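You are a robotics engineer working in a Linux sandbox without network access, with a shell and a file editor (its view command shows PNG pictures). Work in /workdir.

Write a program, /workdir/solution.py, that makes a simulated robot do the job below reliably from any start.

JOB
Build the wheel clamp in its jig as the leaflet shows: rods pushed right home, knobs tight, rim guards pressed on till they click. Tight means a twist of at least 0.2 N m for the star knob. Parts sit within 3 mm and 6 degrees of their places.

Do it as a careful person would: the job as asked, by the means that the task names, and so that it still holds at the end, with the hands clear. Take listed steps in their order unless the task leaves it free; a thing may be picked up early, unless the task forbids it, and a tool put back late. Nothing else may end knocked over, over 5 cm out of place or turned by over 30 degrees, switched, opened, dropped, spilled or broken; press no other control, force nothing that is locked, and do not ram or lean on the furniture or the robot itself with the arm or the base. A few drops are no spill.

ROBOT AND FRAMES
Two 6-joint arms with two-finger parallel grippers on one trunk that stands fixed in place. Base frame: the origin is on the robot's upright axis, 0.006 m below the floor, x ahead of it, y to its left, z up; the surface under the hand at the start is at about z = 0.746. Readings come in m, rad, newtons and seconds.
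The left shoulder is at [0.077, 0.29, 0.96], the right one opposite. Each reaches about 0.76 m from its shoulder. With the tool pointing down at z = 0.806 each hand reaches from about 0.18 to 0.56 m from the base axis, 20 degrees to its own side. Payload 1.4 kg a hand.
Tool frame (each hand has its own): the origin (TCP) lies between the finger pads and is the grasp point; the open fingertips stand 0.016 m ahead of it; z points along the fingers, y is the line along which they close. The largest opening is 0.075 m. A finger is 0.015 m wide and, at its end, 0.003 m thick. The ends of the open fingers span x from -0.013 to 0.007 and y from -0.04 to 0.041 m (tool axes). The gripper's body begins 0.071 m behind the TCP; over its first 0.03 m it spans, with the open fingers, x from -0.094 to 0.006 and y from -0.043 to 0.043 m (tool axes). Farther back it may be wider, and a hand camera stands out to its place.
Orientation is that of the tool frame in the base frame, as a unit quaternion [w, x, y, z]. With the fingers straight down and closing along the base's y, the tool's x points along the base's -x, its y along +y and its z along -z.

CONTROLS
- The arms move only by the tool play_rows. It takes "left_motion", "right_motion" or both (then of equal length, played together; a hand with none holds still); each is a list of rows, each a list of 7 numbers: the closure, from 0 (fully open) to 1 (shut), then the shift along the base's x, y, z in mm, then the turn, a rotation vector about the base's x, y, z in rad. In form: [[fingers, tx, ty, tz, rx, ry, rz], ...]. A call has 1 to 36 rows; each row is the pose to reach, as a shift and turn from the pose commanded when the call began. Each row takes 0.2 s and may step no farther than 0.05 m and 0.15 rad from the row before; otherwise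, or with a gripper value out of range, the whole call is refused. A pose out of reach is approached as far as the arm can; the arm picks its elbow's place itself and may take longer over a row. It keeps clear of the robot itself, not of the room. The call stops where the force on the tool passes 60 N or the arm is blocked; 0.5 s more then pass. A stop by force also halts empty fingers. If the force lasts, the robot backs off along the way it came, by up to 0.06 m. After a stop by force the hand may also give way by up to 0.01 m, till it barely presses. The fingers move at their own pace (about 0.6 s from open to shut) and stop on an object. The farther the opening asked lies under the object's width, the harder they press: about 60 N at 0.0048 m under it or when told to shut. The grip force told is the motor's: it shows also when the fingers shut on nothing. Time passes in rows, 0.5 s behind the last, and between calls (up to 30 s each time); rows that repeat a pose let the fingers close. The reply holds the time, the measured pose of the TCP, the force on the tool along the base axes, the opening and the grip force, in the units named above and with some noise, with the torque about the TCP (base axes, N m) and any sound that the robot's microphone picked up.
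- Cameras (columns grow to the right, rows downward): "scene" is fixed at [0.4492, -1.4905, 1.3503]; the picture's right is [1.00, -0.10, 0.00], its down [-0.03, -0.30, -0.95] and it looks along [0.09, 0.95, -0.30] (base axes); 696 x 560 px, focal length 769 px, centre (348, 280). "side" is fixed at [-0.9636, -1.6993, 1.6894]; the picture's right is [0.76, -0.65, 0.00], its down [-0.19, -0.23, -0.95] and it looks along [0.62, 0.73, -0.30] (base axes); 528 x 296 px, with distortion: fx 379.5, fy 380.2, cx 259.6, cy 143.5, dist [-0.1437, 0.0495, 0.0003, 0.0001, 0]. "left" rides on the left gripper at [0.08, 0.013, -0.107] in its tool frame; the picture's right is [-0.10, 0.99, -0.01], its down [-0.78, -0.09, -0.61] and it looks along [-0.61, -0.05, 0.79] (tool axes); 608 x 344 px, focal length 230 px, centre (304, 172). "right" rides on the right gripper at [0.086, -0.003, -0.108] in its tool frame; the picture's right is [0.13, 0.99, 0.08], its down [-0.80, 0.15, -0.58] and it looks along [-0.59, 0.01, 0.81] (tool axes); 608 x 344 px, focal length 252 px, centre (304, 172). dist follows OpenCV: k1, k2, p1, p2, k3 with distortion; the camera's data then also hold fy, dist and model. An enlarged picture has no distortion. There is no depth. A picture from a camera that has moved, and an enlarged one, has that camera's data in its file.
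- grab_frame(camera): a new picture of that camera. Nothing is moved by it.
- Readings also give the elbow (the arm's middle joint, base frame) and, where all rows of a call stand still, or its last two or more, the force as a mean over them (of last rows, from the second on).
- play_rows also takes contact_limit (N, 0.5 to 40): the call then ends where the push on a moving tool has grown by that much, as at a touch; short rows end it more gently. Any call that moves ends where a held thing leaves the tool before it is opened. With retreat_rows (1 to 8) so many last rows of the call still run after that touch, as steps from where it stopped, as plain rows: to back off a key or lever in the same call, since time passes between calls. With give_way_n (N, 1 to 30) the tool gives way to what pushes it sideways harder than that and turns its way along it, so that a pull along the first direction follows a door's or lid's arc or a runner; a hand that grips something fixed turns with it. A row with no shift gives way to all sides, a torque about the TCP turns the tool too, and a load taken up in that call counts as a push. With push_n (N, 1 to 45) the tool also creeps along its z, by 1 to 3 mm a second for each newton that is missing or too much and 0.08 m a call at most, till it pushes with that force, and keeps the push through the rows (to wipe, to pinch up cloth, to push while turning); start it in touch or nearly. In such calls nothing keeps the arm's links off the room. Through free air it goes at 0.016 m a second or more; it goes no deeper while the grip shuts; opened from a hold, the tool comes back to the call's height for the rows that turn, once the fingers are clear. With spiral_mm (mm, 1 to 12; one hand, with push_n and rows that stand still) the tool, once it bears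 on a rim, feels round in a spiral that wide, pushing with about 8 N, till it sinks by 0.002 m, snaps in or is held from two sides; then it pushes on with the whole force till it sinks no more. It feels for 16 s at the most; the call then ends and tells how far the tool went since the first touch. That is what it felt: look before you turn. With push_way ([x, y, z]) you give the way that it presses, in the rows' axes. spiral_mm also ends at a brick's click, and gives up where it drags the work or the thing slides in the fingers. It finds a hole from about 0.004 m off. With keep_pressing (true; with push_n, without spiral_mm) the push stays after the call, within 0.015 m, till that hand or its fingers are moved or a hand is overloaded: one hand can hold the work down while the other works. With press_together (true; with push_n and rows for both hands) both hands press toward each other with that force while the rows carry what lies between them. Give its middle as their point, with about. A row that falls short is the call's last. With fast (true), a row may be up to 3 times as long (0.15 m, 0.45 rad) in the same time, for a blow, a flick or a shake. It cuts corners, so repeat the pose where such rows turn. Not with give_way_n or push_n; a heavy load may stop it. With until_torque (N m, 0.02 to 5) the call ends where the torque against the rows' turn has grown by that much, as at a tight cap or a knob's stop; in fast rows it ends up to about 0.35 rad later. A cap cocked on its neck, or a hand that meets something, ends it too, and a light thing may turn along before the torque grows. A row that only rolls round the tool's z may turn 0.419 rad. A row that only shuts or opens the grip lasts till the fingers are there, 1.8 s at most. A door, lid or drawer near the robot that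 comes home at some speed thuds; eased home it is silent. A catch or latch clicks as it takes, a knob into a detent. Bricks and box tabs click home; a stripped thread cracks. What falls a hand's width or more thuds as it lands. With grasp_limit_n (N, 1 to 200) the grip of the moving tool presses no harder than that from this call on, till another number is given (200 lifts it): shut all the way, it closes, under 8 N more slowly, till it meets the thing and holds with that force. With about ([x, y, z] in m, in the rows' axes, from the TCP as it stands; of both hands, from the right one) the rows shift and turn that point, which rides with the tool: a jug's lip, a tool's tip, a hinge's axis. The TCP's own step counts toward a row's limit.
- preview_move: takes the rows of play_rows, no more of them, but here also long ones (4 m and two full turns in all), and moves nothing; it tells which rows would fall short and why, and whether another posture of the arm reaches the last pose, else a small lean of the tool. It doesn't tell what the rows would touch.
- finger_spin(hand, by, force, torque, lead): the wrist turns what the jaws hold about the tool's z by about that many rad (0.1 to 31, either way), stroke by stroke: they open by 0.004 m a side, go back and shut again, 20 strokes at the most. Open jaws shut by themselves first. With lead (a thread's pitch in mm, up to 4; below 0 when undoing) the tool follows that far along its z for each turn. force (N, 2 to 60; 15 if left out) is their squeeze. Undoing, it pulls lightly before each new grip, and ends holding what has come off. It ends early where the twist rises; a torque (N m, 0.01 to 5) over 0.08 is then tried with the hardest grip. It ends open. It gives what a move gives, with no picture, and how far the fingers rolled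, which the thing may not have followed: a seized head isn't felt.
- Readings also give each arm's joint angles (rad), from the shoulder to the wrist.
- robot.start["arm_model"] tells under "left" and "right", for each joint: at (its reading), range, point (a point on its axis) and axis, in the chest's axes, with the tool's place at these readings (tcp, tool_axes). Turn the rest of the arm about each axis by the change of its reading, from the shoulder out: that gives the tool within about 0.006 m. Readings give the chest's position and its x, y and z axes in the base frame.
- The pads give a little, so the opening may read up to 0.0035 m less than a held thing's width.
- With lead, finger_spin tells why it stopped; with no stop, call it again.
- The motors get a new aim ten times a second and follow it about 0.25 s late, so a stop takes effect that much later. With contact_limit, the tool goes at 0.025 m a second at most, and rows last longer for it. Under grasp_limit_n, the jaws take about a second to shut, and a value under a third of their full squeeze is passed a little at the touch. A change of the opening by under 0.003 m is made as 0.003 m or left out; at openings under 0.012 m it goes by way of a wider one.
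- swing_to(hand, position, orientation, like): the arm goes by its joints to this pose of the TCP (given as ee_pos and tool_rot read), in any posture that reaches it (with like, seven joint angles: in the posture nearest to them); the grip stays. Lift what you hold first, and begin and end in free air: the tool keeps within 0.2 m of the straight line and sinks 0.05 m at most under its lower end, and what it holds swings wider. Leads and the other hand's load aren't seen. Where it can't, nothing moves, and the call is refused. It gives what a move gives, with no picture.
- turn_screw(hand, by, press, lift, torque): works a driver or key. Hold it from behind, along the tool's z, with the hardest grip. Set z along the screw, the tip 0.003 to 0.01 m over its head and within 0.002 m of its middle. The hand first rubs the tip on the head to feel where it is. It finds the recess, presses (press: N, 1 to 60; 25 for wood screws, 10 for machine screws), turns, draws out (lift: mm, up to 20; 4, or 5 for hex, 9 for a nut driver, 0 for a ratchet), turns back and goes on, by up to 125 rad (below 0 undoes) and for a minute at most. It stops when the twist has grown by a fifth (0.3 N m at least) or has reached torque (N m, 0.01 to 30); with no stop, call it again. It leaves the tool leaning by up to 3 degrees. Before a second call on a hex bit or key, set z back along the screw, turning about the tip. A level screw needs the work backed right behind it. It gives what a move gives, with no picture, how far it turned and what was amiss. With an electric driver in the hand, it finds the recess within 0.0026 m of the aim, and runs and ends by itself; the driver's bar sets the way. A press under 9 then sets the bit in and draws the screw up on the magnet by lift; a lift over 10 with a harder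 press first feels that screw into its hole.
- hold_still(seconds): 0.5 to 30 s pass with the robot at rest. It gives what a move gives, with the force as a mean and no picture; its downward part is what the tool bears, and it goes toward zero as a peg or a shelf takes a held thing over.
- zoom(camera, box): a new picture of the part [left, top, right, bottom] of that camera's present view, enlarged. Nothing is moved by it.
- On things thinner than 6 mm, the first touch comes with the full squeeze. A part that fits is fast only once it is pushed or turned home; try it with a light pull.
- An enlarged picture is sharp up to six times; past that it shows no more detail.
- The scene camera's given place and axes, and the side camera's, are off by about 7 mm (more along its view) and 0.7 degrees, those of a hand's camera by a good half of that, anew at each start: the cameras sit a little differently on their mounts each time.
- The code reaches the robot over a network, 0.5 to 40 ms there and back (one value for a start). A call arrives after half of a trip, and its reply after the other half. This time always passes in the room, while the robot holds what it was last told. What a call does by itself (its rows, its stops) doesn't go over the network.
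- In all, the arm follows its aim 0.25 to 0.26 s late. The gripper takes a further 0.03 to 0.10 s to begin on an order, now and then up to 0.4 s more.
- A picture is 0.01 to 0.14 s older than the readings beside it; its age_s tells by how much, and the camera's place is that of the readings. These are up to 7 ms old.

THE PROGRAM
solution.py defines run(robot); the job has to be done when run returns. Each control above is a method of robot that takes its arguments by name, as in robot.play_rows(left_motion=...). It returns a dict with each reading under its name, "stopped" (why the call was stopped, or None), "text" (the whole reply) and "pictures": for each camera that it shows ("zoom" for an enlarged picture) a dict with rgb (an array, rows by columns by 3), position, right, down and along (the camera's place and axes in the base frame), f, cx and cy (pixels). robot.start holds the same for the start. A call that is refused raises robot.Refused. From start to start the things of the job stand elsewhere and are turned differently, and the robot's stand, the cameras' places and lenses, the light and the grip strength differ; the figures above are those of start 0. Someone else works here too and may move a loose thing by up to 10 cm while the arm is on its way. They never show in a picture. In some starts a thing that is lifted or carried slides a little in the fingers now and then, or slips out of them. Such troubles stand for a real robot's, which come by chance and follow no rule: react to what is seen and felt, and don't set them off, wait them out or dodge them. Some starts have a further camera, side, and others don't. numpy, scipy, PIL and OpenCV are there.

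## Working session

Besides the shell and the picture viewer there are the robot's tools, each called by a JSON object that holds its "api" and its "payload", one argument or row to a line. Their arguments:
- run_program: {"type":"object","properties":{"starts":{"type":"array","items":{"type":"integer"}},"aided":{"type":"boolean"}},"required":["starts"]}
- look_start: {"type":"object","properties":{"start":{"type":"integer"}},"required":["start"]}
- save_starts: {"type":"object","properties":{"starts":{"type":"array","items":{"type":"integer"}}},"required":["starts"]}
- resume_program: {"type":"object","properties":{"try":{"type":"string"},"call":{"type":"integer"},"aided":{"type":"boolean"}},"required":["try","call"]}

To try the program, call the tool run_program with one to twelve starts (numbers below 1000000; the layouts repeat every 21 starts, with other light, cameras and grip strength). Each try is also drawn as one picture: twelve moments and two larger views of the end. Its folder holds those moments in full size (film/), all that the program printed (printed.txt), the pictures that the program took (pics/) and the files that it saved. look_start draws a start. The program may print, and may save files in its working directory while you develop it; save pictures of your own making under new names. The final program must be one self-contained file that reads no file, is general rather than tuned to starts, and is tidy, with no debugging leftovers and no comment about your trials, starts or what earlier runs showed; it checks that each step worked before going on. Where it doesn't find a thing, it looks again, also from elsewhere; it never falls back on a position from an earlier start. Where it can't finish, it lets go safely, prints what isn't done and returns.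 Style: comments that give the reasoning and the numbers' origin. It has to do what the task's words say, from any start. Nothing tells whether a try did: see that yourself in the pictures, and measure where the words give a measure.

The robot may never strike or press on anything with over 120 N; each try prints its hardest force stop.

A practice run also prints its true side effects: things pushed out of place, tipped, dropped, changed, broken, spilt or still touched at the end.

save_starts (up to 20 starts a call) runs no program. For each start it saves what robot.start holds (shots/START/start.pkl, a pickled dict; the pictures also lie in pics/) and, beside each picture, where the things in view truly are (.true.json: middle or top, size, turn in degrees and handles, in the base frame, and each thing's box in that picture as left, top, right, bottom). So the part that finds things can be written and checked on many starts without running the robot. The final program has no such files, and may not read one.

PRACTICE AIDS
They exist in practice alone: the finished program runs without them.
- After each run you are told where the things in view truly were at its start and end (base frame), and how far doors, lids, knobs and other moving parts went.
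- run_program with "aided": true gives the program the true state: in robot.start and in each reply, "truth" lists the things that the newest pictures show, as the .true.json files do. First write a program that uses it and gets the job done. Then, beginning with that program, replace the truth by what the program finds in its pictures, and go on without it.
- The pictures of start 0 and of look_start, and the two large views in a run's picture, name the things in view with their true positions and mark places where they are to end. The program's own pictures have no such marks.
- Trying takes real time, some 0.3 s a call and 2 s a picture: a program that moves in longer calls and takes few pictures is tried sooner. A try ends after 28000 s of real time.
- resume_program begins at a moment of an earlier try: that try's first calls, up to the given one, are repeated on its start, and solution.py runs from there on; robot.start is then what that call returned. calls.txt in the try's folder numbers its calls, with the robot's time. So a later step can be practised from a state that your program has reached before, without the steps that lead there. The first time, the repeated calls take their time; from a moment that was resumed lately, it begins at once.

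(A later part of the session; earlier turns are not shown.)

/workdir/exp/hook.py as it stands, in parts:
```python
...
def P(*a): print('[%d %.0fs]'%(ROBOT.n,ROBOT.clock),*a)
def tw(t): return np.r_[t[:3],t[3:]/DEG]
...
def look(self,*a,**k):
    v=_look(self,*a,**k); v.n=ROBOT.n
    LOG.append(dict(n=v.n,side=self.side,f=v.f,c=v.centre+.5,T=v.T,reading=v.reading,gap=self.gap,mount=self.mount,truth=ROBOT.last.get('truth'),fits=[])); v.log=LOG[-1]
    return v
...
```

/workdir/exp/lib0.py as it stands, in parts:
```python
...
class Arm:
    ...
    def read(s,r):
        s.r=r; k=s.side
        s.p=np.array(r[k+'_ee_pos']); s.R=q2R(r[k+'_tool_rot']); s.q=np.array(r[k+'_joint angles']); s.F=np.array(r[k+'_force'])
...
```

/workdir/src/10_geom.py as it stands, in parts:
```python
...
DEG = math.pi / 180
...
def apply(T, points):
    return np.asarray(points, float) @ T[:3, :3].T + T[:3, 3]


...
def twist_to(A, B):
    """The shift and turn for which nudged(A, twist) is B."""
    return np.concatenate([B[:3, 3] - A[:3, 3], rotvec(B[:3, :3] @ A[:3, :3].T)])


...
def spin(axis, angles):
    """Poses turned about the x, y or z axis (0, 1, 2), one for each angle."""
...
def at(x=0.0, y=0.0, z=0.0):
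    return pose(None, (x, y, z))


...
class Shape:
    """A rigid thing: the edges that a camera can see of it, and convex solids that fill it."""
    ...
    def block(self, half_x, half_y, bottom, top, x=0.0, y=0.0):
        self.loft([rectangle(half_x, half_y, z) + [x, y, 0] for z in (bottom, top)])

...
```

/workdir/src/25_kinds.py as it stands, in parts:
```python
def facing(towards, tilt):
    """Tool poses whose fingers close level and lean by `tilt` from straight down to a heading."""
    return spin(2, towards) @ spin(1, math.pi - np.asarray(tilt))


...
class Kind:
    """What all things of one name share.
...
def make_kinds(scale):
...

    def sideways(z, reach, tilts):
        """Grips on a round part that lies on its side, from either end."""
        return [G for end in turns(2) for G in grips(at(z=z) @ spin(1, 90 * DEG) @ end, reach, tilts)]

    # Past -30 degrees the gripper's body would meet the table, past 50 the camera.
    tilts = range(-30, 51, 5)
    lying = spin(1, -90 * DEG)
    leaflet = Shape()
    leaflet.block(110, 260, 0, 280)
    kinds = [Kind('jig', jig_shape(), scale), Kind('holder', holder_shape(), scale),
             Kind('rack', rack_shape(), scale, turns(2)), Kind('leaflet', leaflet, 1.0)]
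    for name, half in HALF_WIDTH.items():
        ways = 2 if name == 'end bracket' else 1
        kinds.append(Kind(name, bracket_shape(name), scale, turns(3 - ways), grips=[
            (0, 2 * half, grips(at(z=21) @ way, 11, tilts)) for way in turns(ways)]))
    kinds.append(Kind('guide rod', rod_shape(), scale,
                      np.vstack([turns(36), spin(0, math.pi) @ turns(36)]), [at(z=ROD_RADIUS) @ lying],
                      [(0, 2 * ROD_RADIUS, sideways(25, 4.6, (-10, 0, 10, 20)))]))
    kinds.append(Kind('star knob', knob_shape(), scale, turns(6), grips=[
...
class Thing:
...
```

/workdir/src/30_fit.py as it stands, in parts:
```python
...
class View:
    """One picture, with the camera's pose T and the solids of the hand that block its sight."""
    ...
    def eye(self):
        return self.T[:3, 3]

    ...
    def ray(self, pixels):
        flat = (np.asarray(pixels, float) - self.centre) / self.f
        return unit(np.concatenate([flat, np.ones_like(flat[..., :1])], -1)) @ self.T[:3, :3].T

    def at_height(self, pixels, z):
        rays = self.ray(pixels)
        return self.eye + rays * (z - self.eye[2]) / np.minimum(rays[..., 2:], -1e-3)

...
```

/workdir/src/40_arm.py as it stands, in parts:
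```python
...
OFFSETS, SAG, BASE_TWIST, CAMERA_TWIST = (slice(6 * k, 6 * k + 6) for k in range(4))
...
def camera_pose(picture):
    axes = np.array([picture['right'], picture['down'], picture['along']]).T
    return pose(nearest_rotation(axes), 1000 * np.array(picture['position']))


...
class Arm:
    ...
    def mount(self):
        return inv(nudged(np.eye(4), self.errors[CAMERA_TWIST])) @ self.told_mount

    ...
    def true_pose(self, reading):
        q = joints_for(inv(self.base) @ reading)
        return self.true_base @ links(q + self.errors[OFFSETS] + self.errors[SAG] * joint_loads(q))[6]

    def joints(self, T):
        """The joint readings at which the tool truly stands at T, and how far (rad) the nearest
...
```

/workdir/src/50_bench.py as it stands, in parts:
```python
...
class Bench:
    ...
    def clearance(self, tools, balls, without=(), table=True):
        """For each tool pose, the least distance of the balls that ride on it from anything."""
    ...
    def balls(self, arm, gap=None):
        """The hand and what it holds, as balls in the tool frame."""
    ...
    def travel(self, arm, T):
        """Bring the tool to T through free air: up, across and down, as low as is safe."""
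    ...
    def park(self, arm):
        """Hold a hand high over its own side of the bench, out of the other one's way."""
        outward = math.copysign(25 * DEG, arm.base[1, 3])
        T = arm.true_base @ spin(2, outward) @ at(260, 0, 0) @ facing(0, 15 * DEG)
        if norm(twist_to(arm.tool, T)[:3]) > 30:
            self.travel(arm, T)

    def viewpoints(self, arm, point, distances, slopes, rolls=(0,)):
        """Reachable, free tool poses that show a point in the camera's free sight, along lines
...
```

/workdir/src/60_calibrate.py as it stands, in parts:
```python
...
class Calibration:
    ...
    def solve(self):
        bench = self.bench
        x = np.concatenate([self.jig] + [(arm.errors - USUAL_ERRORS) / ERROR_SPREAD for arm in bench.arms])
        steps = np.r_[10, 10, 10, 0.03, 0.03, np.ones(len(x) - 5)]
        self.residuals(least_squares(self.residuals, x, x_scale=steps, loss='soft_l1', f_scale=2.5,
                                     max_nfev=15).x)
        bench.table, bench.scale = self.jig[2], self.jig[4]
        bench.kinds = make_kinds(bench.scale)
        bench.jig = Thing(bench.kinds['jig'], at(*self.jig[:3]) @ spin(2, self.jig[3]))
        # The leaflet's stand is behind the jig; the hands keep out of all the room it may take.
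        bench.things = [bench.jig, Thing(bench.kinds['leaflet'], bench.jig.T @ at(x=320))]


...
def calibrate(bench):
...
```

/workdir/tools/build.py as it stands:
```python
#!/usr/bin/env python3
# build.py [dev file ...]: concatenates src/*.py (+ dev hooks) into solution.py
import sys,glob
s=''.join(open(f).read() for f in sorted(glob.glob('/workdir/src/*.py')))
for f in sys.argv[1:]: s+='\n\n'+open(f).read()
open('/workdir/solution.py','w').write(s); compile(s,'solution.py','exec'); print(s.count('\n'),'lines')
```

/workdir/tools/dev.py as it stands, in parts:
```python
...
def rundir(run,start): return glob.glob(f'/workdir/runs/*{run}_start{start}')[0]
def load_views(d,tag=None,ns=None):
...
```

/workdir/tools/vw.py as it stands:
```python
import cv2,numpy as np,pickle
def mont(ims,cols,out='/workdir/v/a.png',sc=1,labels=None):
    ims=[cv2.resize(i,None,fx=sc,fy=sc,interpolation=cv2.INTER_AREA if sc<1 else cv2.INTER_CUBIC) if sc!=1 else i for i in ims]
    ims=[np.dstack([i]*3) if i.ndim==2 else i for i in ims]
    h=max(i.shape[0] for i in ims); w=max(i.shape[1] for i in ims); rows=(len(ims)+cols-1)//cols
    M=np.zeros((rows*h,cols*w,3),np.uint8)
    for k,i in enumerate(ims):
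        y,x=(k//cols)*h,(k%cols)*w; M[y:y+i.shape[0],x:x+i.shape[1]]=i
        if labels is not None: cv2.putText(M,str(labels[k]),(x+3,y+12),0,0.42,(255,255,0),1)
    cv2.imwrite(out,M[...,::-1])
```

View /workdir/v/a.png

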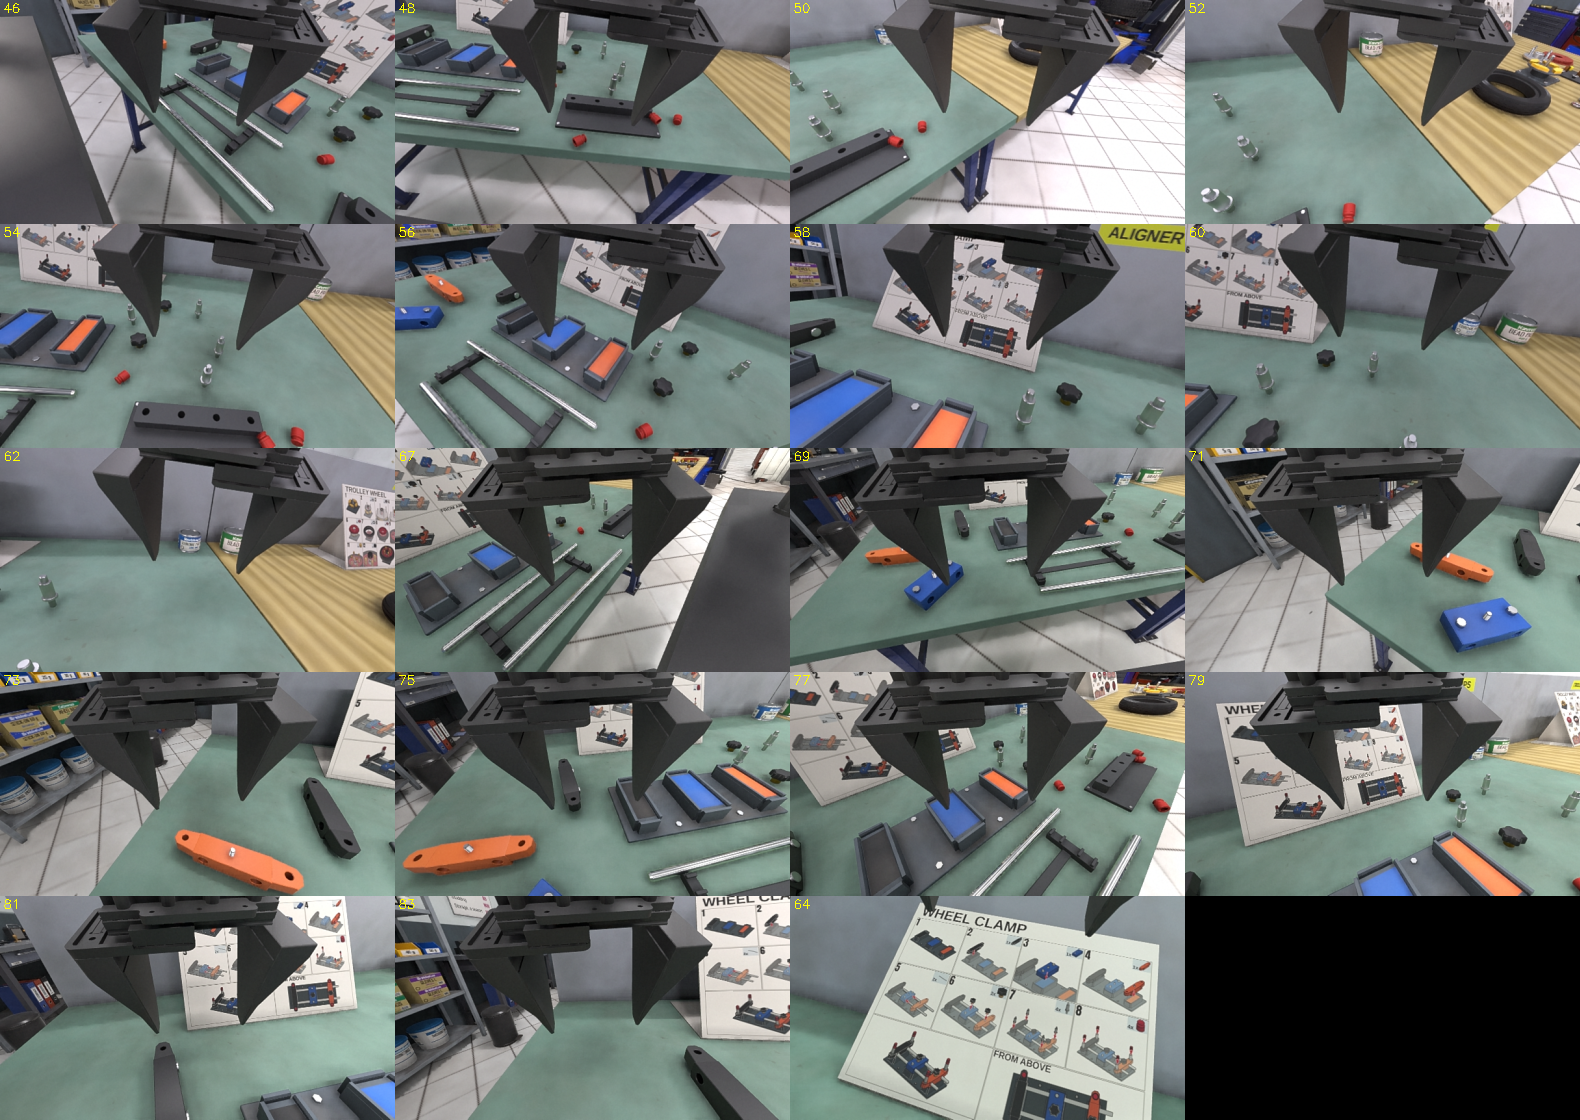

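```bash
cd /workdir && cat > /tmp/a.py <<'E'
import sys; sys.path.insert(0,'/workdir/tools')
from dev import *
d=rundir('010',0); V={v.n:v for v in load_views(d,'survey')}
def px(x,y): return np.array([607-x/.65,343-y/.65])
for z in (860,880,893,910):
    print(z,V[46].at_height([px(52,88),px(100,222)],z)[:,:2].ravel(), V[67].at_height([px(714-395,487-448),px(662-395,670-448)],z)[:,:2].ravel())
st=pickle.load(open('/workdir/shots/0/start.pkl','rb')); p=st['pictures']['scene']; v=View(p['rgb'],p['f'],p['cx'],p['cy'],camera_pose(p))
for z in (860,880,893,910): print(z,v.at_height([(161,250),(80,423)],z)[:,:2].ravel())
a=v.at_height([(80,423)],893)[0]; r=v.ray([(81,452)])[0]; print(v.eye+r*(a[1]-v.eye[1])/r[1])
print(st['arm_model']['left'])
E
python3 /tmp/a.py
```

```text
860 [158.21 108.03 162.64 -66.25] [ 207.53 -427.82  166.16   87.71]
880 [161.84  72.26 165.58 -74.73] [ 203.45 -340.07  168.48   95.69]
893 [164.21  49.01 167.49 -80.24] [ 200.8  -283.04  169.99  100.88]
910 [167.3   18.6  170.   -87.44] [ 197.33 -208.46  171.96  107.67]
860 [ 172.35  337.68  182.44 -540.59]
880 [ 183.64  263.11  193.32 -579.34]
893 [ 190.98  214.63  200.39 -604.52]
910 [ 200.58  151.24  209.64 -637.46]
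[ 197.5  -604.52  852.51]
{'at': [0.53233, 0.25587, 0.0, 1.55456, 1.32785, 1.56573, 0.52639], 'range': [[-2.58309, 3.01942], [-1.53589, 2.05949], [0.0, 0.0], [0.03491, 3.05433], [-1.53589, 1.53589], [0.03491, 3.10669], [-2.05949, 2.05949]], 'point': [[0.06, 0.3, -0.0409], [0.0772, 0.2898, 0.0], [0.0772, 0.2898, 0.0], [0.1348, 0.2559, 0.2554], [0.3521, 0.1279, 0.2555], [0.3864, 0.1077, 0.1817], [0.3524, 0.1276, 0.1462]], 'axis': [[0.0, 0.0, -1.0], [0.5076, 0.8616, 0.0], [0.0, 0.0, 0.0], [0.5076, 0.8616, 0.0], [0.5076, 0.8616, 0.0], [0.8616, -0.5076, 0.0032], [-0.0002, 0.006, 1.0]], 'slides': [False, False, False, False, False, False, False], 'tcp': [0.3084, 0.127, 0.0152], 'tool_axes': [[-1.0, 0.0061, -0.0003], [0.0061, 1.0, -0.006], [0.0002, -0.006, -1.0]]}
```

```bash
cd /workdir && python3 - <<'E'
s=open('src/25_kinds.py').read()
s=s.replace('''    leaflet = Shape()
    leaflet.block(110, 260, 0, 280)
''','''    leaflet, stand = Shape(), Shape()
    leaflet.block(110, 260, 0, 280)
    stand.block(163, 470, 700, 833)
''').replace("Kind('leaflet', leaflet, 1.0)]","Kind('leaflet', leaflet, 1.0),\n             Kind('stand', stand, 1.0)]")
open('src/25_kinds.py','w').write(s)
s=open('src/60_calibrate.py').read()
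s=s.replace("bench.things = [bench.jig, Thing(bench.kinds['leaflet'], bench.jig.T @ at(x=320))]","bench.things = [bench.jig, Thing(bench.kinds['leaflet'], bench.jig.T @ at(x=320)),\n                        Thing(bench.kinds['stand'], np.eye(4))]")
open('src/60_calibrate.py','w').write(s)
E
cat > src/70_survey.py <<'E'


# ---------------------------------------------------------------------------------------------
# Finding the parts. Colour only says where to try; the edges decide what is there.
# ---------------------------------------------------------------------------------------------

# Survey postures: distance of the tool from the arm's base, its lean, and the arm's turns
# outwards (degrees). Together they show each spot within reach in three pictures or more.
SURVEY = ((300, 0, (55, 20, -20, -55)), (430, 10, (-42, -10, 22)), (560, 22, (20, -4, -28)))


def survey(bench, arms):
    views = []
    for arm in arms:
        for reach, lean, turns in SURVEY:
            for turn in np.sign(arm.base[1, 3]) * np.array(turns) * DEG:
                tools = np.array([arm.true_base @ spin(2, turn) @ at(r) @ facing(0, (lean + more) * DEG)
                                  for r in range(reach, reach - 200, -25) for more in (0, 8)])
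                tools[:, 2, 3] = bench.table + 170
                good = (arm.joints(tools)[1] > 0.05) & (bench.clearance(tools, bench.balls(arm)) > 20)
                if good.any():
                    bench.travel(arm, tools[good][0])
                    views.append(arm.look())
        bench.park(arm)
    return views
E
cat > exp/e6.py <<'E'
@dev_run
def run(robot):
    b=Bench(robot); c=calibrate(b)
    P('jig',c.jig[:3],c.jig[3]/DEG,'scale %.4f'%c.jig[4])
    for a in b.arms:
        e=a.errors; P(a.side,'off',e[OFFSETS]/DEG,'sag',e[SAG][1:5]/DEG,'base',e[BASE_TWIST][:3],'cam',tw(e[CAMERA_TWIST]),'%.2f'%c.fingers[a].score)
        R=[]
        for r,seen,w in c.sightings[a]:
            s=seen.copy(); s[:3,3]*=b.scale; R.append(tw(twist_to(b.jig.T,a.true_pose(r)@a.mount@s)))
        print('   res',len(R),np.sqrt(np.mean(np.square(R),0)))
    pickle.dump(dict(jig=c.jig,errors=[a.errors for a in b.arms],sight=[c.sightings[a] for a in b.arms],told=[a.told_mount for a in b.arms]),open('cal.pkl','wb'))
    for v in survey(b,b.arms): v.log['tag']='survey'
    a=b.arms[0]
    pt=apply(b.jig.T,[320,0,150]); tools,q=b.viewpoints(a,pt,(450,500),(60,70))
    b.travel(a,tools[np.argmin(np.abs(tools[:,0,1]))]); v=a.look(apply(b.jig.T,[[230,-200,0],[230,200,0],[400,200,260],[400,-200,260]])); v.log['tag']='leaflet'
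E
python3 tools/build.py exp/hook.py exp/e6.py
```

```text
1219 lines
```

{"api": "run_program", "payload": {
  "starts": [1,2,3,4,6,8,11,13,16,18],
  "aided": true
}}

```text
start 1: the program ran to its end; ended at 132 s after 86 calls; force stops 0; side effects: none; picture: runs/011_start1/film.png
truly, at the start (base frame, m): end bracket middle [0.699, 0.428, 0.753], turned 97.0 degrees; head carriage middle [0.501, 0.58, 0.76], turned -75.0 degrees; sliding bracket middle [0.648, 0.597, 0.76], turned -31.0 degrees; guide rod middle [0.378, 0.202, 0.757], turned 175.0 degrees; guide rod middle [0.428, 0.198, 0.757], turned 175.0 degrees; clamp claw middle [0.461, 0.126, 0.77], turned -68.0 degrees; clamp claw middle [0.514, -0.215, 0.77], turned 114.0 degrees; clamp claw middle [0.49, -0.051, 0.77], turned -16.0 degrees; clamp claw middle [0.687, -0.219, 0.77], turned -6.0 degrees; star knob middle [0.729, 0.008, 0.752], turned -172.0 degrees; star knob middle [0.615, -0.188, 0.752], turned 137.0 degrees; rim guard middle [0.343, -0.008, 0.746], turned -115.0 degrees; rim guard middle [0.348, -0.141, 0.756], turned -103.0 degrees; rim guard middle [0.413, -0.299, 0.746], turned -109.0 degrees; rim guard middle [0.366, -0.336, 0.746], turned 6.0 degrees
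truly, at the end (base frame, m): end bracket middle [0.699, 0.428, 0.753], turned 97.0 degrees; head carriage middle [0.501, 0.58, 0.76], turned -75.0 degrees; sliding bracket middle [0.648, 0.597, 0.76], turned -31.0 degrees; guide rod middle [0.378, 0.202, 0.757], turned 175.0 degrees; guide rod middle [0.428, 0.198, 0.757], turned 175.0 degrees; clamp claw middle [0.461, 0.126, 0.77], turned -68.0 degrees; clamp claw middle [0.514, -0.215, 0.77], turned 114.0 degrees; clamp claw middle [0.49, -0.051, 0.77], turned -16.0 degrees; clamp claw middle [0.687, -0.219, 0.77], turned -6.0 degrees; star knob middle [0.729, 0.008, 0.752], turned -172.0 degrees; star knob middle [0.615, -0.188, 0.752], turned 137.0 degrees; rim guard middle [0.343, -0.008, 0.746], turned -115.0 degrees; rim guard middle [0.348, -0.141, 0.756], turned -103.0 degrees; rim guard middle [0.413, -0.299, 0.746], turned -109.0 degrees; rim guard middle [0.366, -0.336, 0.746], turned 6.0 degrees

start 2: the program ran to its end; ended at 148 s after 92 calls; force stops 0; side effects: none; picture: runs/011_start2/film.png
truly, at the start (base frame, m): end bracket middle [0.663, 0.159, 0.757], turned -19.0 degrees; head carriage middle [0.365, 0.48, 0.764], turned 179.0 degrees; sliding bracket middle [0.495, 0.393, 0.764], turned 158.0 degrees; guide rod middle [0.316, 0.148, 0.749], turned 180.0 degrees; guide rod middle [0.393, 0.106, 0.762], turned 177.0 degrees; clamp claw middle [0.545, 0.076, 0.781], turned -173.0 degrees; clamp claw middle [0.412, -0.452, 0.773], turned -79.0 degrees; clamp claw middle [0.452, -0.089, 0.773], turned 169.0 degrees; clamp claw middle [0.549, -0.273, 0.773], turned -98.0 degrees; star knob middle [0.666, -0.079, 0.757], turned -121.0 degrees; star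 knob middle [0.629, -0.147, 0.757], turned -159.0 degrees; rim guard middle [0.348, -0.1, 0.751], turned 137.0 degrees; rim guard middle [0.335, -0.235, 0.759], turned 8.0 degrees; rim guard middle [0.352, -0.193, 0.761], turned -94.0 degrees; rim guard middle [0.355, -0.266, 0.761], turned -115.0 degrees
truly, at the end (base frame, m): end bracket middle [0.663, 0.159, 0.757], turned -19.0 degrees; head carriage middle [0.365, 0.48, 0.764], turned 179.0 degrees; sliding bracket middle [0.495, 0.393, 0.764], turned 158.0 degrees; guide rod middle [0.316, 0.148, 0.749], turned 180.0 degrees; guide rod middle [0.393, 0.106, 0.762], turned 177.0 degrees; clamp claw middle [0.545, 0.076, 0.781], turned -173.0 degrees; clamp claw middle [0.412, -0.452, 0.773], turned -79.0 degrees; clamp claw middle [0.452, -0.089, 0.773], turned 169.0 degrees; clamp claw middle [0.549, -0.273, 0.773], turned -98.0 degrees; star knob middle [0.666, -0.079, 0.757], turned -121.0 degrees; star knob middle [0.629, -0.147, 0.757], turned -159.0 degrees; leaflet middle [0.864, 0.0, 0.875], turned -92.0 degrees

start 3: the program ran to its end; ended at 153 s after 94 calls; force stops 0; side effects: none; picture: runs/011_start3/film.png
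truly, at the start (base frame, m): end bracket middle [0.612, 0.43, 0.765], turned 52.0 degrees; head carriage middle [0.437, 0.345, 0.772], turned -149.0 degrees; sliding bracket middle [0.6, 0.256, 0.772], turned 50.0 degrees; guide rod middle [0.316, 0.05, 0.756], turned 176.0 degrees; guide rod middle [0.402, 0.046, 0.765], turned -96.0 degrees; clamp claw middle [0.59, -0.262, 0.781], turned -141.0 degrees; clamp claw middle [0.473, -0.201, 0.781], turned -112.0 degrees; clamp claw middle [0.654, -0.119, 0.781], turned -106.0 degrees; clamp claw middle [0.489, -0.424, 0.781], turned -81.0 degrees; star knob middle [0.666, -0.065, 0.764], turned -10.0 degrees; star knob middle [0.475, -0.257, 0.764], turned 3.0 degrees; rim guard middle [0.309, -0.146, 0.759], turned 172.0 degrees; rim guard middle [0.327, -0.289, 0.768], turned -102.0 degrees; rim guard middle [0.308, -0.385, 0.768], turned -52.0 degrees; rim guard middle [0.429, -0.501, 0.759], turned -145.0 degrees
truly, at the end (base frame, m): end bracket middle [0.612, 0.43, 0.765], turned 52.0 degrees; head carriage middle [0.437, 0.345, 0.772], turned -149.0 degrees; sliding bracket middle [0.6, 0.256, 0.772], turned 50.0 degrees; guide rod middle [0.316, 0.05, 0.756], turned 176.0 degrees; guide rod middle [0.402, 0.046, 0.765], turned -96.0 degrees; clamp claw middle [0.59, -0.262, 0.781], turned -141.0 degrees; clamp claw middle [0.473, -0.201, 0.781], turned -112.0 degrees; clamp claw middle [0.654, -0.119, 0.781], turned -106.0 degrees; clamp claw middle [0.489, -0.424, 0.781], turned -81.0 degrees; star knob middle [0.666, -0.065, 0.764], turned -10.0 degrees; star knob middle [0.475, -0.257, 0.764], turned 3.0 degrees; rim guard middle [0.309, -0.146, 0.759], turned 172.0 degrees; rim guard middle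 [0.327, -0.289, 0.768], turned -102.0 degrees; rim guard middle [0.308, -0.385, 0.768], turned -52.0 degrees; rim guard middle [0.429, -0.501, 0.759], turned -145.0 degrees; leaflet middle [0.819, -0.047, 0.882], turned -98.0 degrees

start 4: the program ran to its end; ended at 149 s after 88 calls; force stops 0; side effects: none; picture: runs/011_start4/film.png
truly, at the start (base frame, m): end bracket middle [0.589, 0.362, 0.765], turned 127.0 degrees; head carriage middle [0.345, 0.383, 0.772], turned -112.0 degrees; sliding bracket middle [0.49, 0.254, 0.772], turned -75.0 degrees; guide rod middle [0.34, -0.002, 0.77], turned -174.0 degrees; guide rod middle [0.389, 0.002, 0.77], turned -174.0 degrees; clamp claw middle [0.504, -0.222, 0.782], turned 77.0 degrees; clamp claw middle [0.506, 0.088, 0.79], turned -122.0 degrees; clamp claw middle [0.324, -0.207, 0.782], turned -36.0 degrees; clamp claw middle [0.606, -0.345, 0.782], turned -101.0 degrees; star knob middle [0.624, -0.193, 0.765], turned 124.0 degrees; star knob middle [0.383, -0.467, 0.773], turned -78.0 degrees; rim guard middle [0.372, -0.212, 0.759], turned 107.0 degrees; rim guard middle [0.332, -0.316, 0.759], turned -109.0 degrees; rim guard middle [0.385, -0.333, 0.767], turned 92.0 degrees; rim guard middle [0.679, -0.294, 0.759], turned 105.0 degrees
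truly, at the end (base frame, m): end bracket middle [0.589, 0.362, 0.765], turned 127.0 degrees; head carriage middle [0.345, 0.383, 0.772], turned -112.0 degrees; sliding bracket middle [0.49, 0.254, 0.772], turned -75.0 degrees; guide rod middle [0.34, -0.002, 0.77], turned -174.0 degrees; guide rod middle [0.389, 0.002, 0.77], turned -174.0 degrees; clamp claw middle [0.504, -0.222, 0.782], turned 77.0 degrees; clamp claw middle [0.506, 0.088, 0.79], turned -122.0 degrees; clamp claw middle [0.324, -0.207, 0.782], turned -36.0 degrees; clamp claw middle [0.606, -0.345, 0.782], turned -101.0 degrees; star knob middle [0.624, -0.193, 0.765], turned 124.0 degrees; star knob middle [0.383, -0.467, 0.773], turned -78.0 degrees; rim guard middle [0.372, -0.212, 0.759], turned 107.0 degrees; rim guard middle [0.332, -0.316, 0.759], turned -109.0 degrees; rim guard middle [0.385, -0.333, 0.767], turned 92.0 degrees; rim guard middle [0.679, -0.294, 0.759], turned 105.0 degrees; leaflet middle [0.827, 0.01, 0.882], turned -97.0 degrees

start 6: the program ran to its end; ended at 144 s after 87 calls; force stops 0; side effects: none; picture: runs/011_start6/film.png
truly, at the start (base frame, m): end bracket middle [0.54, 0.393, 0.756], turned -16.0 degrees; head carriage middle [0.416, 0.374, 0.762], turned -170.0 degrees; sliding bracket middle [0.73, 0.433, 0.762], turned -16.0 degrees; guide rod middle [0.387, 0.071, 0.747], turned -179.0 degrees; guide rod middle [0.514, 0.073, 0.747], turned 180.0 degrees; clamp claw middle [0.713, -0.314, 0.772], turned -150.0 degrees; clamp claw middle [0.441, -0.183, 0.779], turned 71.0 degrees; clamp claw middle [0.772, -0.239, 0.772], turned 0.0 degrees; clamp claw middle [0.55, -0.311, 0.772], turned -13.0 degrees; star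 knob middle [0.755, -0.068, 0.755], turned 93.0 degrees; star knob middle [0.637, -0.154, 0.755], turned -152.0 degrees; rim guard middle [0.382, -0.226, 0.749], turned -109.0 degrees; rim guard middle [0.428, -0.308, 0.757], turned -65.0 degrees; rim guard middle [0.394, -0.28, 0.749], turned -104.0 degrees; rim guard middle [0.43, -0.474, 0.749], turned 134.0 degrees
truly, at the end (base frame, m): end bracket middle [0.54, 0.393, 0.756], turned -16.0 degrees; head carriage middle [0.416, 0.374, 0.762], turned -170.0 degrees; sliding bracket middle [0.73, 0.433, 0.762], turned -16.0 degrees; guide rod middle [0.387, 0.071, 0.747], turned -179.0 degrees; guide rod middle [0.514, 0.073, 0.747], turned 180.0 degrees; clamp claw middle [0.713, -0.314, 0.772], turned -150.0 degrees; clamp claw middle [0.441, -0.183, 0.779], turned 71.0 degrees; clamp claw middle [0.772, -0.239, 0.772], turned 0.0 degrees; clamp claw middle [0.55, -0.311, 0.772], turned -13.0 degrees; star knob middle [0.755, -0.068, 0.755], turned 93.0 degrees; star knob middle [0.637, -0.154, 0.755], turned -152.0 degrees; rim guard middle [0.382, -0.226, 0.749], turned -109.0 degrees; rim guard middle [0.428, -0.308, 0.757], turned -65.0 degrees; rim guard middle [0.394, -0.28, 0.749], turned -104.0 degrees; rim guard middle [0.43, -0.474, 0.749], turned 134.0 degrees

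start 8: the program ran to its end; ended at 151 s after 88 calls; force stops 0; side effects: none; picture: runs/011_start8/film.png
truly, at the start (base frame, m): end bracket middle [0.666, 0.368, 0.754], turned 148.0 degrees; head carriage middle [0.426, 0.538, 0.761], turned 78.0 degrees; sliding bracket middle [0.459, 0.358, 0.761], turned -74.0 degrees; guide rod middle [0.3, 0.119, 0.759], turned -2.0 degrees; guide rod middle [0.36, 0.113, 0.754], turned -93.0 degrees; clamp claw middle [0.245, -0.399, 0.771], turned 123.0 degrees; clamp claw middle [0.259, 0.123, 0.771], turned -54.0 degrees; clamp claw middle [0.561, -0.174, 0.771], turned -171.0 degrees; clamp claw middle [0.431, -0.338, 0.771], turned 68.0 degrees; star knob middle [0.576, -0.123, 0.754], turned -168.0 degrees; rim guard middle [0.271, -0.082, 0.748], turned 161.0 degrees; rim guard middle [0.257, -0.213, 0.748], turned -22.0 degrees; rim guard middle [0.241, -0.257, 0.748], turned 35.0 degrees; rim guard middle [0.256, -0.344, 0.748], turned -17.0 degrees
truly, at the end (base frame, m): end bracket middle [0.666, 0.368, 0.754], turned 148.0 degrees; head carriage middle [0.426, 0.538, 0.761], turned 78.0 degrees; sliding bracket middle [0.459, 0.358, 0.761], turned -74.0 degrees; guide rod middle [0.3, 0.119, 0.759], turned -2.0 degrees; guide rod middle [0.36, 0.113, 0.754], turned -93.0 degrees; clamp claw middle [0.245, -0.399, 0.771], turned 123.0 degrees; clamp claw middle [0.259, 0.123, 0.771], turned -54.0 degrees; clamp claw middle [0.561, -0.174, 0.771], turned -171.0 degrees; clamp claw middle [0.431, -0.338, 0.771], turned 68.0 degrees; star knob middle [0.609, 0.01, 0.754], turned 95.0 degrees; star knob middle [0.576, -0.123, 0.754], turned -168.0 degrees; rim guard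 middle [0.257, -0.213, 0.748], turned -22.0 degrees; rim guard middle [0.241, -0.257, 0.748], turned 35.0 degrees; rim guard middle [0.256, -0.344, 0.748], turned -17.0 degrees; leaflet middle [0.775, -0.008, 0.872], turned -102.0 degrees

start 11: the program ran to its end; ended at 147 s after 88 calls; force stops 0; side effects: none; picture: runs/011_start11/film.png
truly, at the start (base frame, m): end bracket middle [0.734, 0.126, 0.757], turned 102.0 degrees; head carriage middle [0.46, 0.256, 0.764], turned -33.0 degrees; sliding bracket middle [0.736, 0.271, 0.764], turned -108.0 degrees; guide rod middle [0.351, -0.042, 0.748], turned -4.0 degrees; guide rod middle [0.428, -0.056, 0.762], turned -5.0 degrees; clamp claw middle [0.432, -0.281, 0.773], turned -167.0 degrees; clamp claw middle [0.463, -0.092, 0.773], turned 165.0 degrees; clamp claw middle [0.5, -0.329, 0.773], turned 21.0 degrees; clamp claw middle [0.364, -0.249, 0.773], turned -175.0 degrees; star knob middle [0.597, -0.385, 0.757], turned 7.0 degrees; star knob middle [0.547, -0.558, 0.757], turned -85.0 degrees; rim guard middle [0.336, -0.291, 0.751], turned 119.0 degrees; rim guard middle [0.367, -0.413, 0.759], turned 111.0 degrees; rim guard middle [0.36, -0.476, 0.759], turned -157.0 degrees; rim guard middle [0.316, -0.56, 0.751], turned 155.0 degrees
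truly, at the end (base frame, m): end bracket middle [0.734, 0.126, 0.757], turned 102.0 degrees; head carriage middle [0.46, 0.256, 0.764], turned -33.0 degrees; sliding bracket middle [0.736, 0.271, 0.764], turned -108.0 degrees; guide rod middle [0.351, -0.042, 0.748], turned -4.0 degrees; guide rod middle [0.428, -0.056, 0.762], turned -5.0 degrees; clamp claw middle [0.432, -0.281, 0.773], turned -167.0 degrees; clamp claw middle [0.463, -0.092, 0.773], turned 165.0 degrees; clamp claw middle [0.5, -0.329, 0.773], turned 21.0 degrees; clamp claw middle [0.364, -0.249, 0.773], turned -175.0 degrees; star knob middle [0.597, -0.385, 0.757], turned 7.0 degrees; star knob middle [0.547, -0.558, 0.757], turned -85.0 degrees; rim guard middle [0.336, -0.291, 0.751], turned 119.0 degrees; rim guard middle [0.367, -0.413, 0.759], turned 111.0 degrees; rim guard middle [0.36, -0.476, 0.759], turned -157.0 degrees; rim guard middle [0.316, -0.56, 0.751], turned 155.0 degrees; leaflet middle [0.846, -0.239, 0.875], turned -103.0 degrees

start 13: the program ran to its end; ended at 152 s after 90 calls; force stops 0; side effects: none; picture: runs/011_start13/film.png
truly, at the start (base frame, m): end bracket middle [0.521, 0.319, 0.756], turned 36.0 degrees; head carriage middle [0.32, 0.354, 0.763], turned 36.0 degrees; sliding bracket middle [0.354, 0.492, 0.763], turned 62.0 degrees; guide rod middle [0.213, 0.057, 0.748], turned 2.0 degrees; guide rod middle [0.327, -0.015, 0.748], turned -5.0 degrees; clamp claw middle [0.357, -0.242, 0.772], turned -123.0 degrees; clamp claw middle [0.572, 0.014, 0.772], turned -96.0 degrees; clamp claw middle [0.41, -0.197, 0.772], turned 11.0 degrees; clamp claw middle [0.422, -0.306, 0.772], turned -64.0 degrees; star knob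 middle [0.507, -0.132, 0.756], turned 17.0 degrees; star knob middle [0.524, -0.21, 0.756], turned -17.0 degrees; rim guard middle [0.276, -0.155, 0.75], turned 26.0 degrees; rim guard middle [0.252, -0.253, 0.759], turned -107.0 degrees; rim guard middle [0.237, -0.364, 0.758], turned 168.0 degrees; rim guard middle [0.286, -0.478, 0.75], turned 40.0 degrees
truly, at the end (base frame, m): end bracket middle [0.521, 0.319, 0.756], turned 36.0 degrees; head carriage middle [0.32, 0.354, 0.763], turned 36.0 degrees; sliding bracket middle [0.354, 0.492, 0.763], turned 62.0 degrees; guide rod middle [0.213, 0.057, 0.748], turned 2.0 degrees; guide rod middle [0.327, -0.015, 0.748], turned -5.0 degrees; clamp claw middle [0.357, -0.242, 0.772], turned -123.0 degrees; clamp claw middle [0.572, 0.014, 0.772], turned -96.0 degrees; clamp claw middle [0.41, -0.197, 0.772], turned 11.0 degrees; clamp claw middle [0.422, -0.306, 0.772], turned -64.0 degrees; star knob middle [0.507, -0.132, 0.756], turned 17.0 degrees; star knob middle [0.524, -0.21, 0.756], turned -17.0 degrees; rim guard middle [0.276, -0.155, 0.75], turned 26.0 degrees; rim guard middle [0.252, -0.253, 0.759], turned -107.0 degrees; rim guard middle [0.237, -0.364, 0.758], turned 168.0 degrees; rim guard middle [0.286, -0.478, 0.75], turned 40.0 degrees; leaflet middle [0.735, -0.024, 0.874], turned -94.0 degrees

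start 16: the program ran to its end; ended at 8 s after 5 calls; force stops 0; side effects: none; picture: runs/011_start16/film.png
truly, at the start (base frame, m): end bracket middle [0.69, 0.275, 0.745], turned 115.0 degrees; head carriage middle [0.402, 0.263, 0.752], turned 16.0 degrees; sliding bracket middle [0.569, 0.173, 0.752], turned 78.0 degrees; guide rod middle [0.3, 0.027, 0.737], turned 173.0 degrees; guide rod middle [0.403, -0.033, 0.737], turned 172.0 degrees; clamp claw middle [0.488, -0.415, 0.761], turned -168.0 degrees; clamp claw middle [0.539, -0.499, 0.761], turned 163.0 degrees; clamp claw middle [0.357, -0.265, 0.761], turned 153.0 degrees; clamp claw middle [0.33, -0.219, 0.761], turned -89.0 degrees; star knob middle [0.758, -0.387, 0.745], turned -74.0 degrees; star knob middle [0.472, -0.457, 0.745], turned -20.0 degrees; rim guard middle [0.289, -0.288, 0.739], turned -136.0 degrees; rim guard middle [0.322, -0.394, 0.747], turned -75.0 degrees; rim guard middle [0.323, -0.346, 0.749], turned -86.0 degrees; rim guard middle [0.279, -0.588, 0.739], turned 175.0 degrees
truly, at the end (base frame, m): end bracket middle [0.69, 0.275, 0.745], turned 115.0 degrees; head carriage middle [0.402, 0.263, 0.752], turned 16.0 degrees; sliding bracket middle [0.569, 0.173, 0.752], turned 78.0 degrees; guide rod middle [0.3, 0.027, 0.737], turned 173.0 degrees; guide rod middle [0.403, -0.033, 0.737], turned 172.0 degrees; clamp claw middle [0.488, -0.415, 0.761], turned -168.0 degrees; clamp claw middle [0.539, -0.499, 0.761], turned 163.0 degrees; clamp claw middle [0.357, -0.265, 0.761], turned 153.0 degrees; clamp claw middle [0.33, -0.219, 0.761], turned -89.0 degrees; star knob middle [0.758, -0.387, 0.745], turned -74.0 degrees; star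 knob middle [0.472, -0.457, 0.745], turned -20.0 degrees; rim guard middle [0.289, -0.288, 0.739], turned -136.0 degrees; rim guard middle [0.322, -0.394, 0.747], turned -75.0 degrees; rim guard middle [0.323, -0.346, 0.749], turned -86.0 degrees; rim guard middle [0.279, -0.588, 0.739], turned 175.0 degrees; leaflet middle [0.791, -0.105, 0.863], turned -92.0 degrees

start 18: the program ran to its end; ended at 147 s after 93 calls; force stops 0; side effects: none; picture: runs/011_start18/film.png
truly, at the start (base frame, m): end bracket middle [0.443, 0.393, 0.75], turned 95.0 degrees; head carriage middle [0.513, 0.478, 0.757], turned -76.0 degrees; sliding bracket middle [0.346, 0.637, 0.757], turned -108.0 degrees; guide rod middle [0.315, 0.187, 0.755], turned -174.0 degrees; guide rod middle [0.363, 0.192, 0.755], turned -174.0 degrees; clamp claw middle [0.566, -0.223, 0.766], turned 54.0 degrees; clamp claw middle [0.593, -0.023, 0.766], turned 107.0 degrees; clamp claw middle [0.494, -0.163, 0.766], turned 26.0 degrees; clamp claw middle [0.705, -0.102, 0.766], turned 38.0 degrees; star knob middle [0.361, -0.121, 0.757], turned -49.0 degrees; star knob middle [0.62, -0.131, 0.749], turned 8.0 degrees; rim guard middle [0.395, 0.004, 0.744], turned 102.0 degrees; rim guard middle [0.631, 0.106, 0.746], turned -106.0 degrees; rim guard middle [0.319, -0.196, 0.744], turned 128.0 degrees; rim guard middle [0.35, -0.238, 0.751], turned -41.0 degrees
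truly, at the end (base frame, m): end bracket middle [0.443, 0.393, 0.75], turned 95.0 degrees; head carriage middle [0.513, 0.478, 0.757], turned -76.0 degrees; sliding bracket middle [0.346, 0.637, 0.757], turned -108.0 degrees; guide rod middle [0.315, 0.187, 0.755], turned -174.0 degrees; guide rod middle [0.363, 0.192, 0.755], turned -174.0 degrees; clamp claw middle [0.566, -0.223, 0.766], turned 54.0 degrees; clamp claw middle [0.593, -0.023, 0.766], turned 107.0 degrees; clamp claw middle [0.494, -0.163, 0.766], turned 26.0 degrees; clamp claw middle [0.705, -0.102, 0.766], turned 38.0 degrees; star knob middle [0.361, -0.121, 0.757], turned -49.0 degrees; star knob middle [0.62, -0.131, 0.749], turned 8.0 degrees; rim guard middle [0.395, 0.004, 0.744], turned 102.0 degrees; rim guard middle [0.631, 0.106, 0.746], turned -106.0 degrees; rim guard middle [0.319, -0.196, 0.744], turned 128.0 degrees; rim guard middle [0.35, -0.238, 0.751], turned -41.0 degrees; leaflet middle [0.778, 0.153, 0.867], turned -84.0 degrees
```

```bash
cd /workdir; for s in 1 2 3 4 6 8 11 13 16 18; do echo S$s; tools/pr 011 $s 12 200; done
```

```text
S1
  File "solution.py", line 1198, in run
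    try: body(ROBOT)
         ~~~~^^^^^^^
  File "solution.py", line 1219, in run
    b.travel(a,tools[np.argmin(np.abs(tools[:,0,1]))]); v=a.look(apply(b.jig.T,[[230,-200,0],[230,200,0],[400,200,260],[400,-200,260]])); v.log['tag']='leaflet'
                     ~~~~~~~~~^^^^^^^^^^^^^^^^^^^^^^
    return _wrapfunc(a, 'argmin', axis=axis, out=out, **kwds)
    return bound(*args, **kwds)
ValueError: attempt to get argmin of an empty sequence
[86 132s] end; cpu 8
S2
[48 84s] jig [532.87 121.55 746.84] -1.8492891062862649 scale 1.0019
[48 84s] right off [-0.17 -0.76  0.92  1.7  -0.73 -4.35] sag [0.03 0.02 0.14 0.29] base [6.09 1.73 4.14] cam [ 5.28 -1.8  -9.7   0.12  0.2   0.18] 0.85
   res 9 [0.84 0.83 0.44 0.08 0.17 0.16]
[48 84s] left off [ 0.06  0.2  -0.42  3.03 -1.26  1.41] sag [0.01 0.03 0.5  0.57] base [ 6.09 -2.69  4.23] cam [-3.45  0.45  8.41 -0.28 -0.24  0.13] 0.83
   res 9 [0.71 0.79 0.34 0.14 0.19 0.11]
[92 148s] end; cpu 8
S3
[50 89s] jig [534.2   51.45 750.58] -3.654358043608038 scale 1.0442
[50 89s] right off [-0.11 -0.12 -0.99  3.39  0.78 -2.22] sag [ 0.08 -0.04  0.31 -0.09] base [ 5.95  3.67 -2.29] cam [-3.73  0.33  1.47  0.    0.01  0.  ] 0.83
   res 9 [5.7  1.68 2.52 0.38 0.27 0.12]
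[50 89s] left off [-0.06  0.24  0.63 -1.66  0.47 -2.31] sag [0.01 0.03 0.29 0.75] base [-2.91  5.86  8.39] cam [ 0.46  0.54  1.62 -0.42  0.51  0.13] 0.80
   res 9 [0.73 0.93 0.38 0.15 0.2  0.15]
[94 153s] end; cpu 8
S4
[44 85s] jig [529.32  16.96 750.24] 5.499536376972355 scale 1.0460
[44 85s] right off [ 0.63 -0.49  0.32 -1.14  2.26 -2.68] sag [0.03 0.02 0.39 0.4 ] base [-5.04 -0.39  2.86] cam [ 4.39 -0.48 -0.1   0.34  0.45 -0.43] 0.78
   res 9 [0.58 0.67 0.61 0.1  0.25 0.1 ]
[44 85s] left off [-0.21 -0.56 -0.28  3.01 -2.97 -0.54] sag [ 0.08 -0.    0.51 -0.61] base [ 8.45 -8.37 -0.33] cam [ 6.09  4.52 -4.74 -0.3   0.19 -0.15] 0.79
   res 9 [0.99 2.9  1.49 0.17 0.16 0.34]
[88 148s] end; cpu 8
S6
  File "solution.py", line 1198, in run
    try: body(ROBOT)
         ~~~~^^^^^^^
  File "solution.py", line 1219, in run
    b.travel(a,tools[np.argmin(np.abs(tools[:,0,1]))]); v=a.look(apply(b.jig.T,[[230,-200,0],[230,200,0],[400,200,260],[400,-200,260]])); v.log['tag']='leaflet'
                     ~~~~~~~~~^^^^^^^^^^^^^^^^^^^^^^
    return _wrapfunc(a, 'argmin', axis=axis, out=out, **kwds)
    return bound(*args, **kwds)
ValueError: attempt to get argmin of an empty sequence
[87 144s] end; cpu 8
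S8
[44 86s] jig [488.6  122.84 741.14] -1.9051997650079198 scale 1.0350
[44 86s] right off [-0.18 -0.21 -0.54  4.75  2.47 -0.75] sag [0.04 0.   0.26 0.54] base [ 8.72  9.29 -0.91] cam [ 5.14  0.78 -3.74  0.03  0.07 -0.12] 0.84
   res 9 [2.13 1.37 1.04 0.13 0.21 0.17]
[44 86s] left off [-0.28  0.03  0.3  -1.92 -0.25  1.09] sag [ 0.04  0.02  0.63 -0.03] base [-7.14  5.87  7.55] cam [-0.91 -1.75 -5.65 -0.29  0.05 -0.11] 0.76
   res 9 [0.56 0.36 0.62 0.11 0.26 0.18]
[88 151s] end; cpu 8
S11
[44 82s] jig [570.09 -68.37 748.22] -5.554296795984517 scale 1.0200
[44 82s] right off [ 0.42 -0.18 -1.17  3.74  1.5   2.57] sag [0.05 0.03 0.56 0.49] base [ 9.1  -4.9   3.39] cam [ 2.68 -3.42 -0.6  -0.29 -0.05 -0.18] 0.80
   res 9 [1.33 1.33 0.53 0.15 0.33 0.17]
[44 82s] left off [-0.08  0.99  0.33  1.57  1.78 -8.86] sag [ 0.03  0.    0.46 -0.16] base [ 8.86 10.06 12.31] cam [-1.21  0.84  3.37 -0.11  0.37 -0.02] 0.84
   res 9 [0.66 2.73 1.8  0.24 0.3  0.25]
[88 146s] end; cpu 9
S13
[46 87s] jig [431.64  52.34 739.07] -0.7850061540472343 scale 1.0025
[46 87s] right off [ 0.55 -0.23  0.88 -3.88  1.49  3.19] sag [0.04 0.03 0.22 0.45] base [-9.41 -4.36  3.95] cam [3.91 1.16 0.44 0.24 0.49 0.19] 0.82
   res 9 [1.98 3.84 1.49 0.33 0.18 0.13]
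[46 87s] left off [ 0.42 -0.25  0.3   0.69 -0.65  2.53] sag [0.04 0.03 0.66 0.42] base [ 6.13 -6.95  1.2 ] cam [-0.13  1.49 -3.32  0.07  0.05 -0.13] 0.80
   res 9 [0.29 0.29 0.5  0.07 0.26 0.13]
[90 152s] end; cpu 8
S16
  File "solution.py", line 1207, in run
    b=Bench(robot); c=calibrate(b)
                      ~~~~~~~~~^^^
  File "solution.py", line 1124, in calibrate
    chosen = [int(np.argmin(np.abs(q[:, 4:]).sum(1)))]
                  ~~~~~~~~~^^^^^^^^^^^^^^^^^^^^^^^^^
    return _wrapfunc(a, 'argmin', axis=axis, out=out, **kwds)
    return bound(*args, **kwds)
ValueError: attempt to get argmin of an empty sequence
[5 7s] end; cpu 1
S18
[49 83s] jig [504.43 211.1  734.06] 4.866257198334355 scale 1.0325
[49 83s] right off [ 0.42  0.3  -0.65  1.77  2.64  1.22] sag [0.01 0.03 0.3  0.38] base [2.93 2.51 2.1 ] cam [-1.87 -0.16 -0.51 -0.24 -0.08 -0.23] 0.83
   res 9 [4.53 6.82 4.88 0.73 1.15 1.53]
[49 83s] left off [-0.28 -0.18 -0.25 -1.36  1.9   0.25] sag [0.05 0.01 0.74 0.12] base [-4.55  9.06  2.45] cam [ 2.72  0.03 -2.17 -0.38 -0.01 -0.11] 0.82
   res 9 [0.68 0.8  0.65 0.18 0.24 0.14]
[93 147s] end; cpu 8
```

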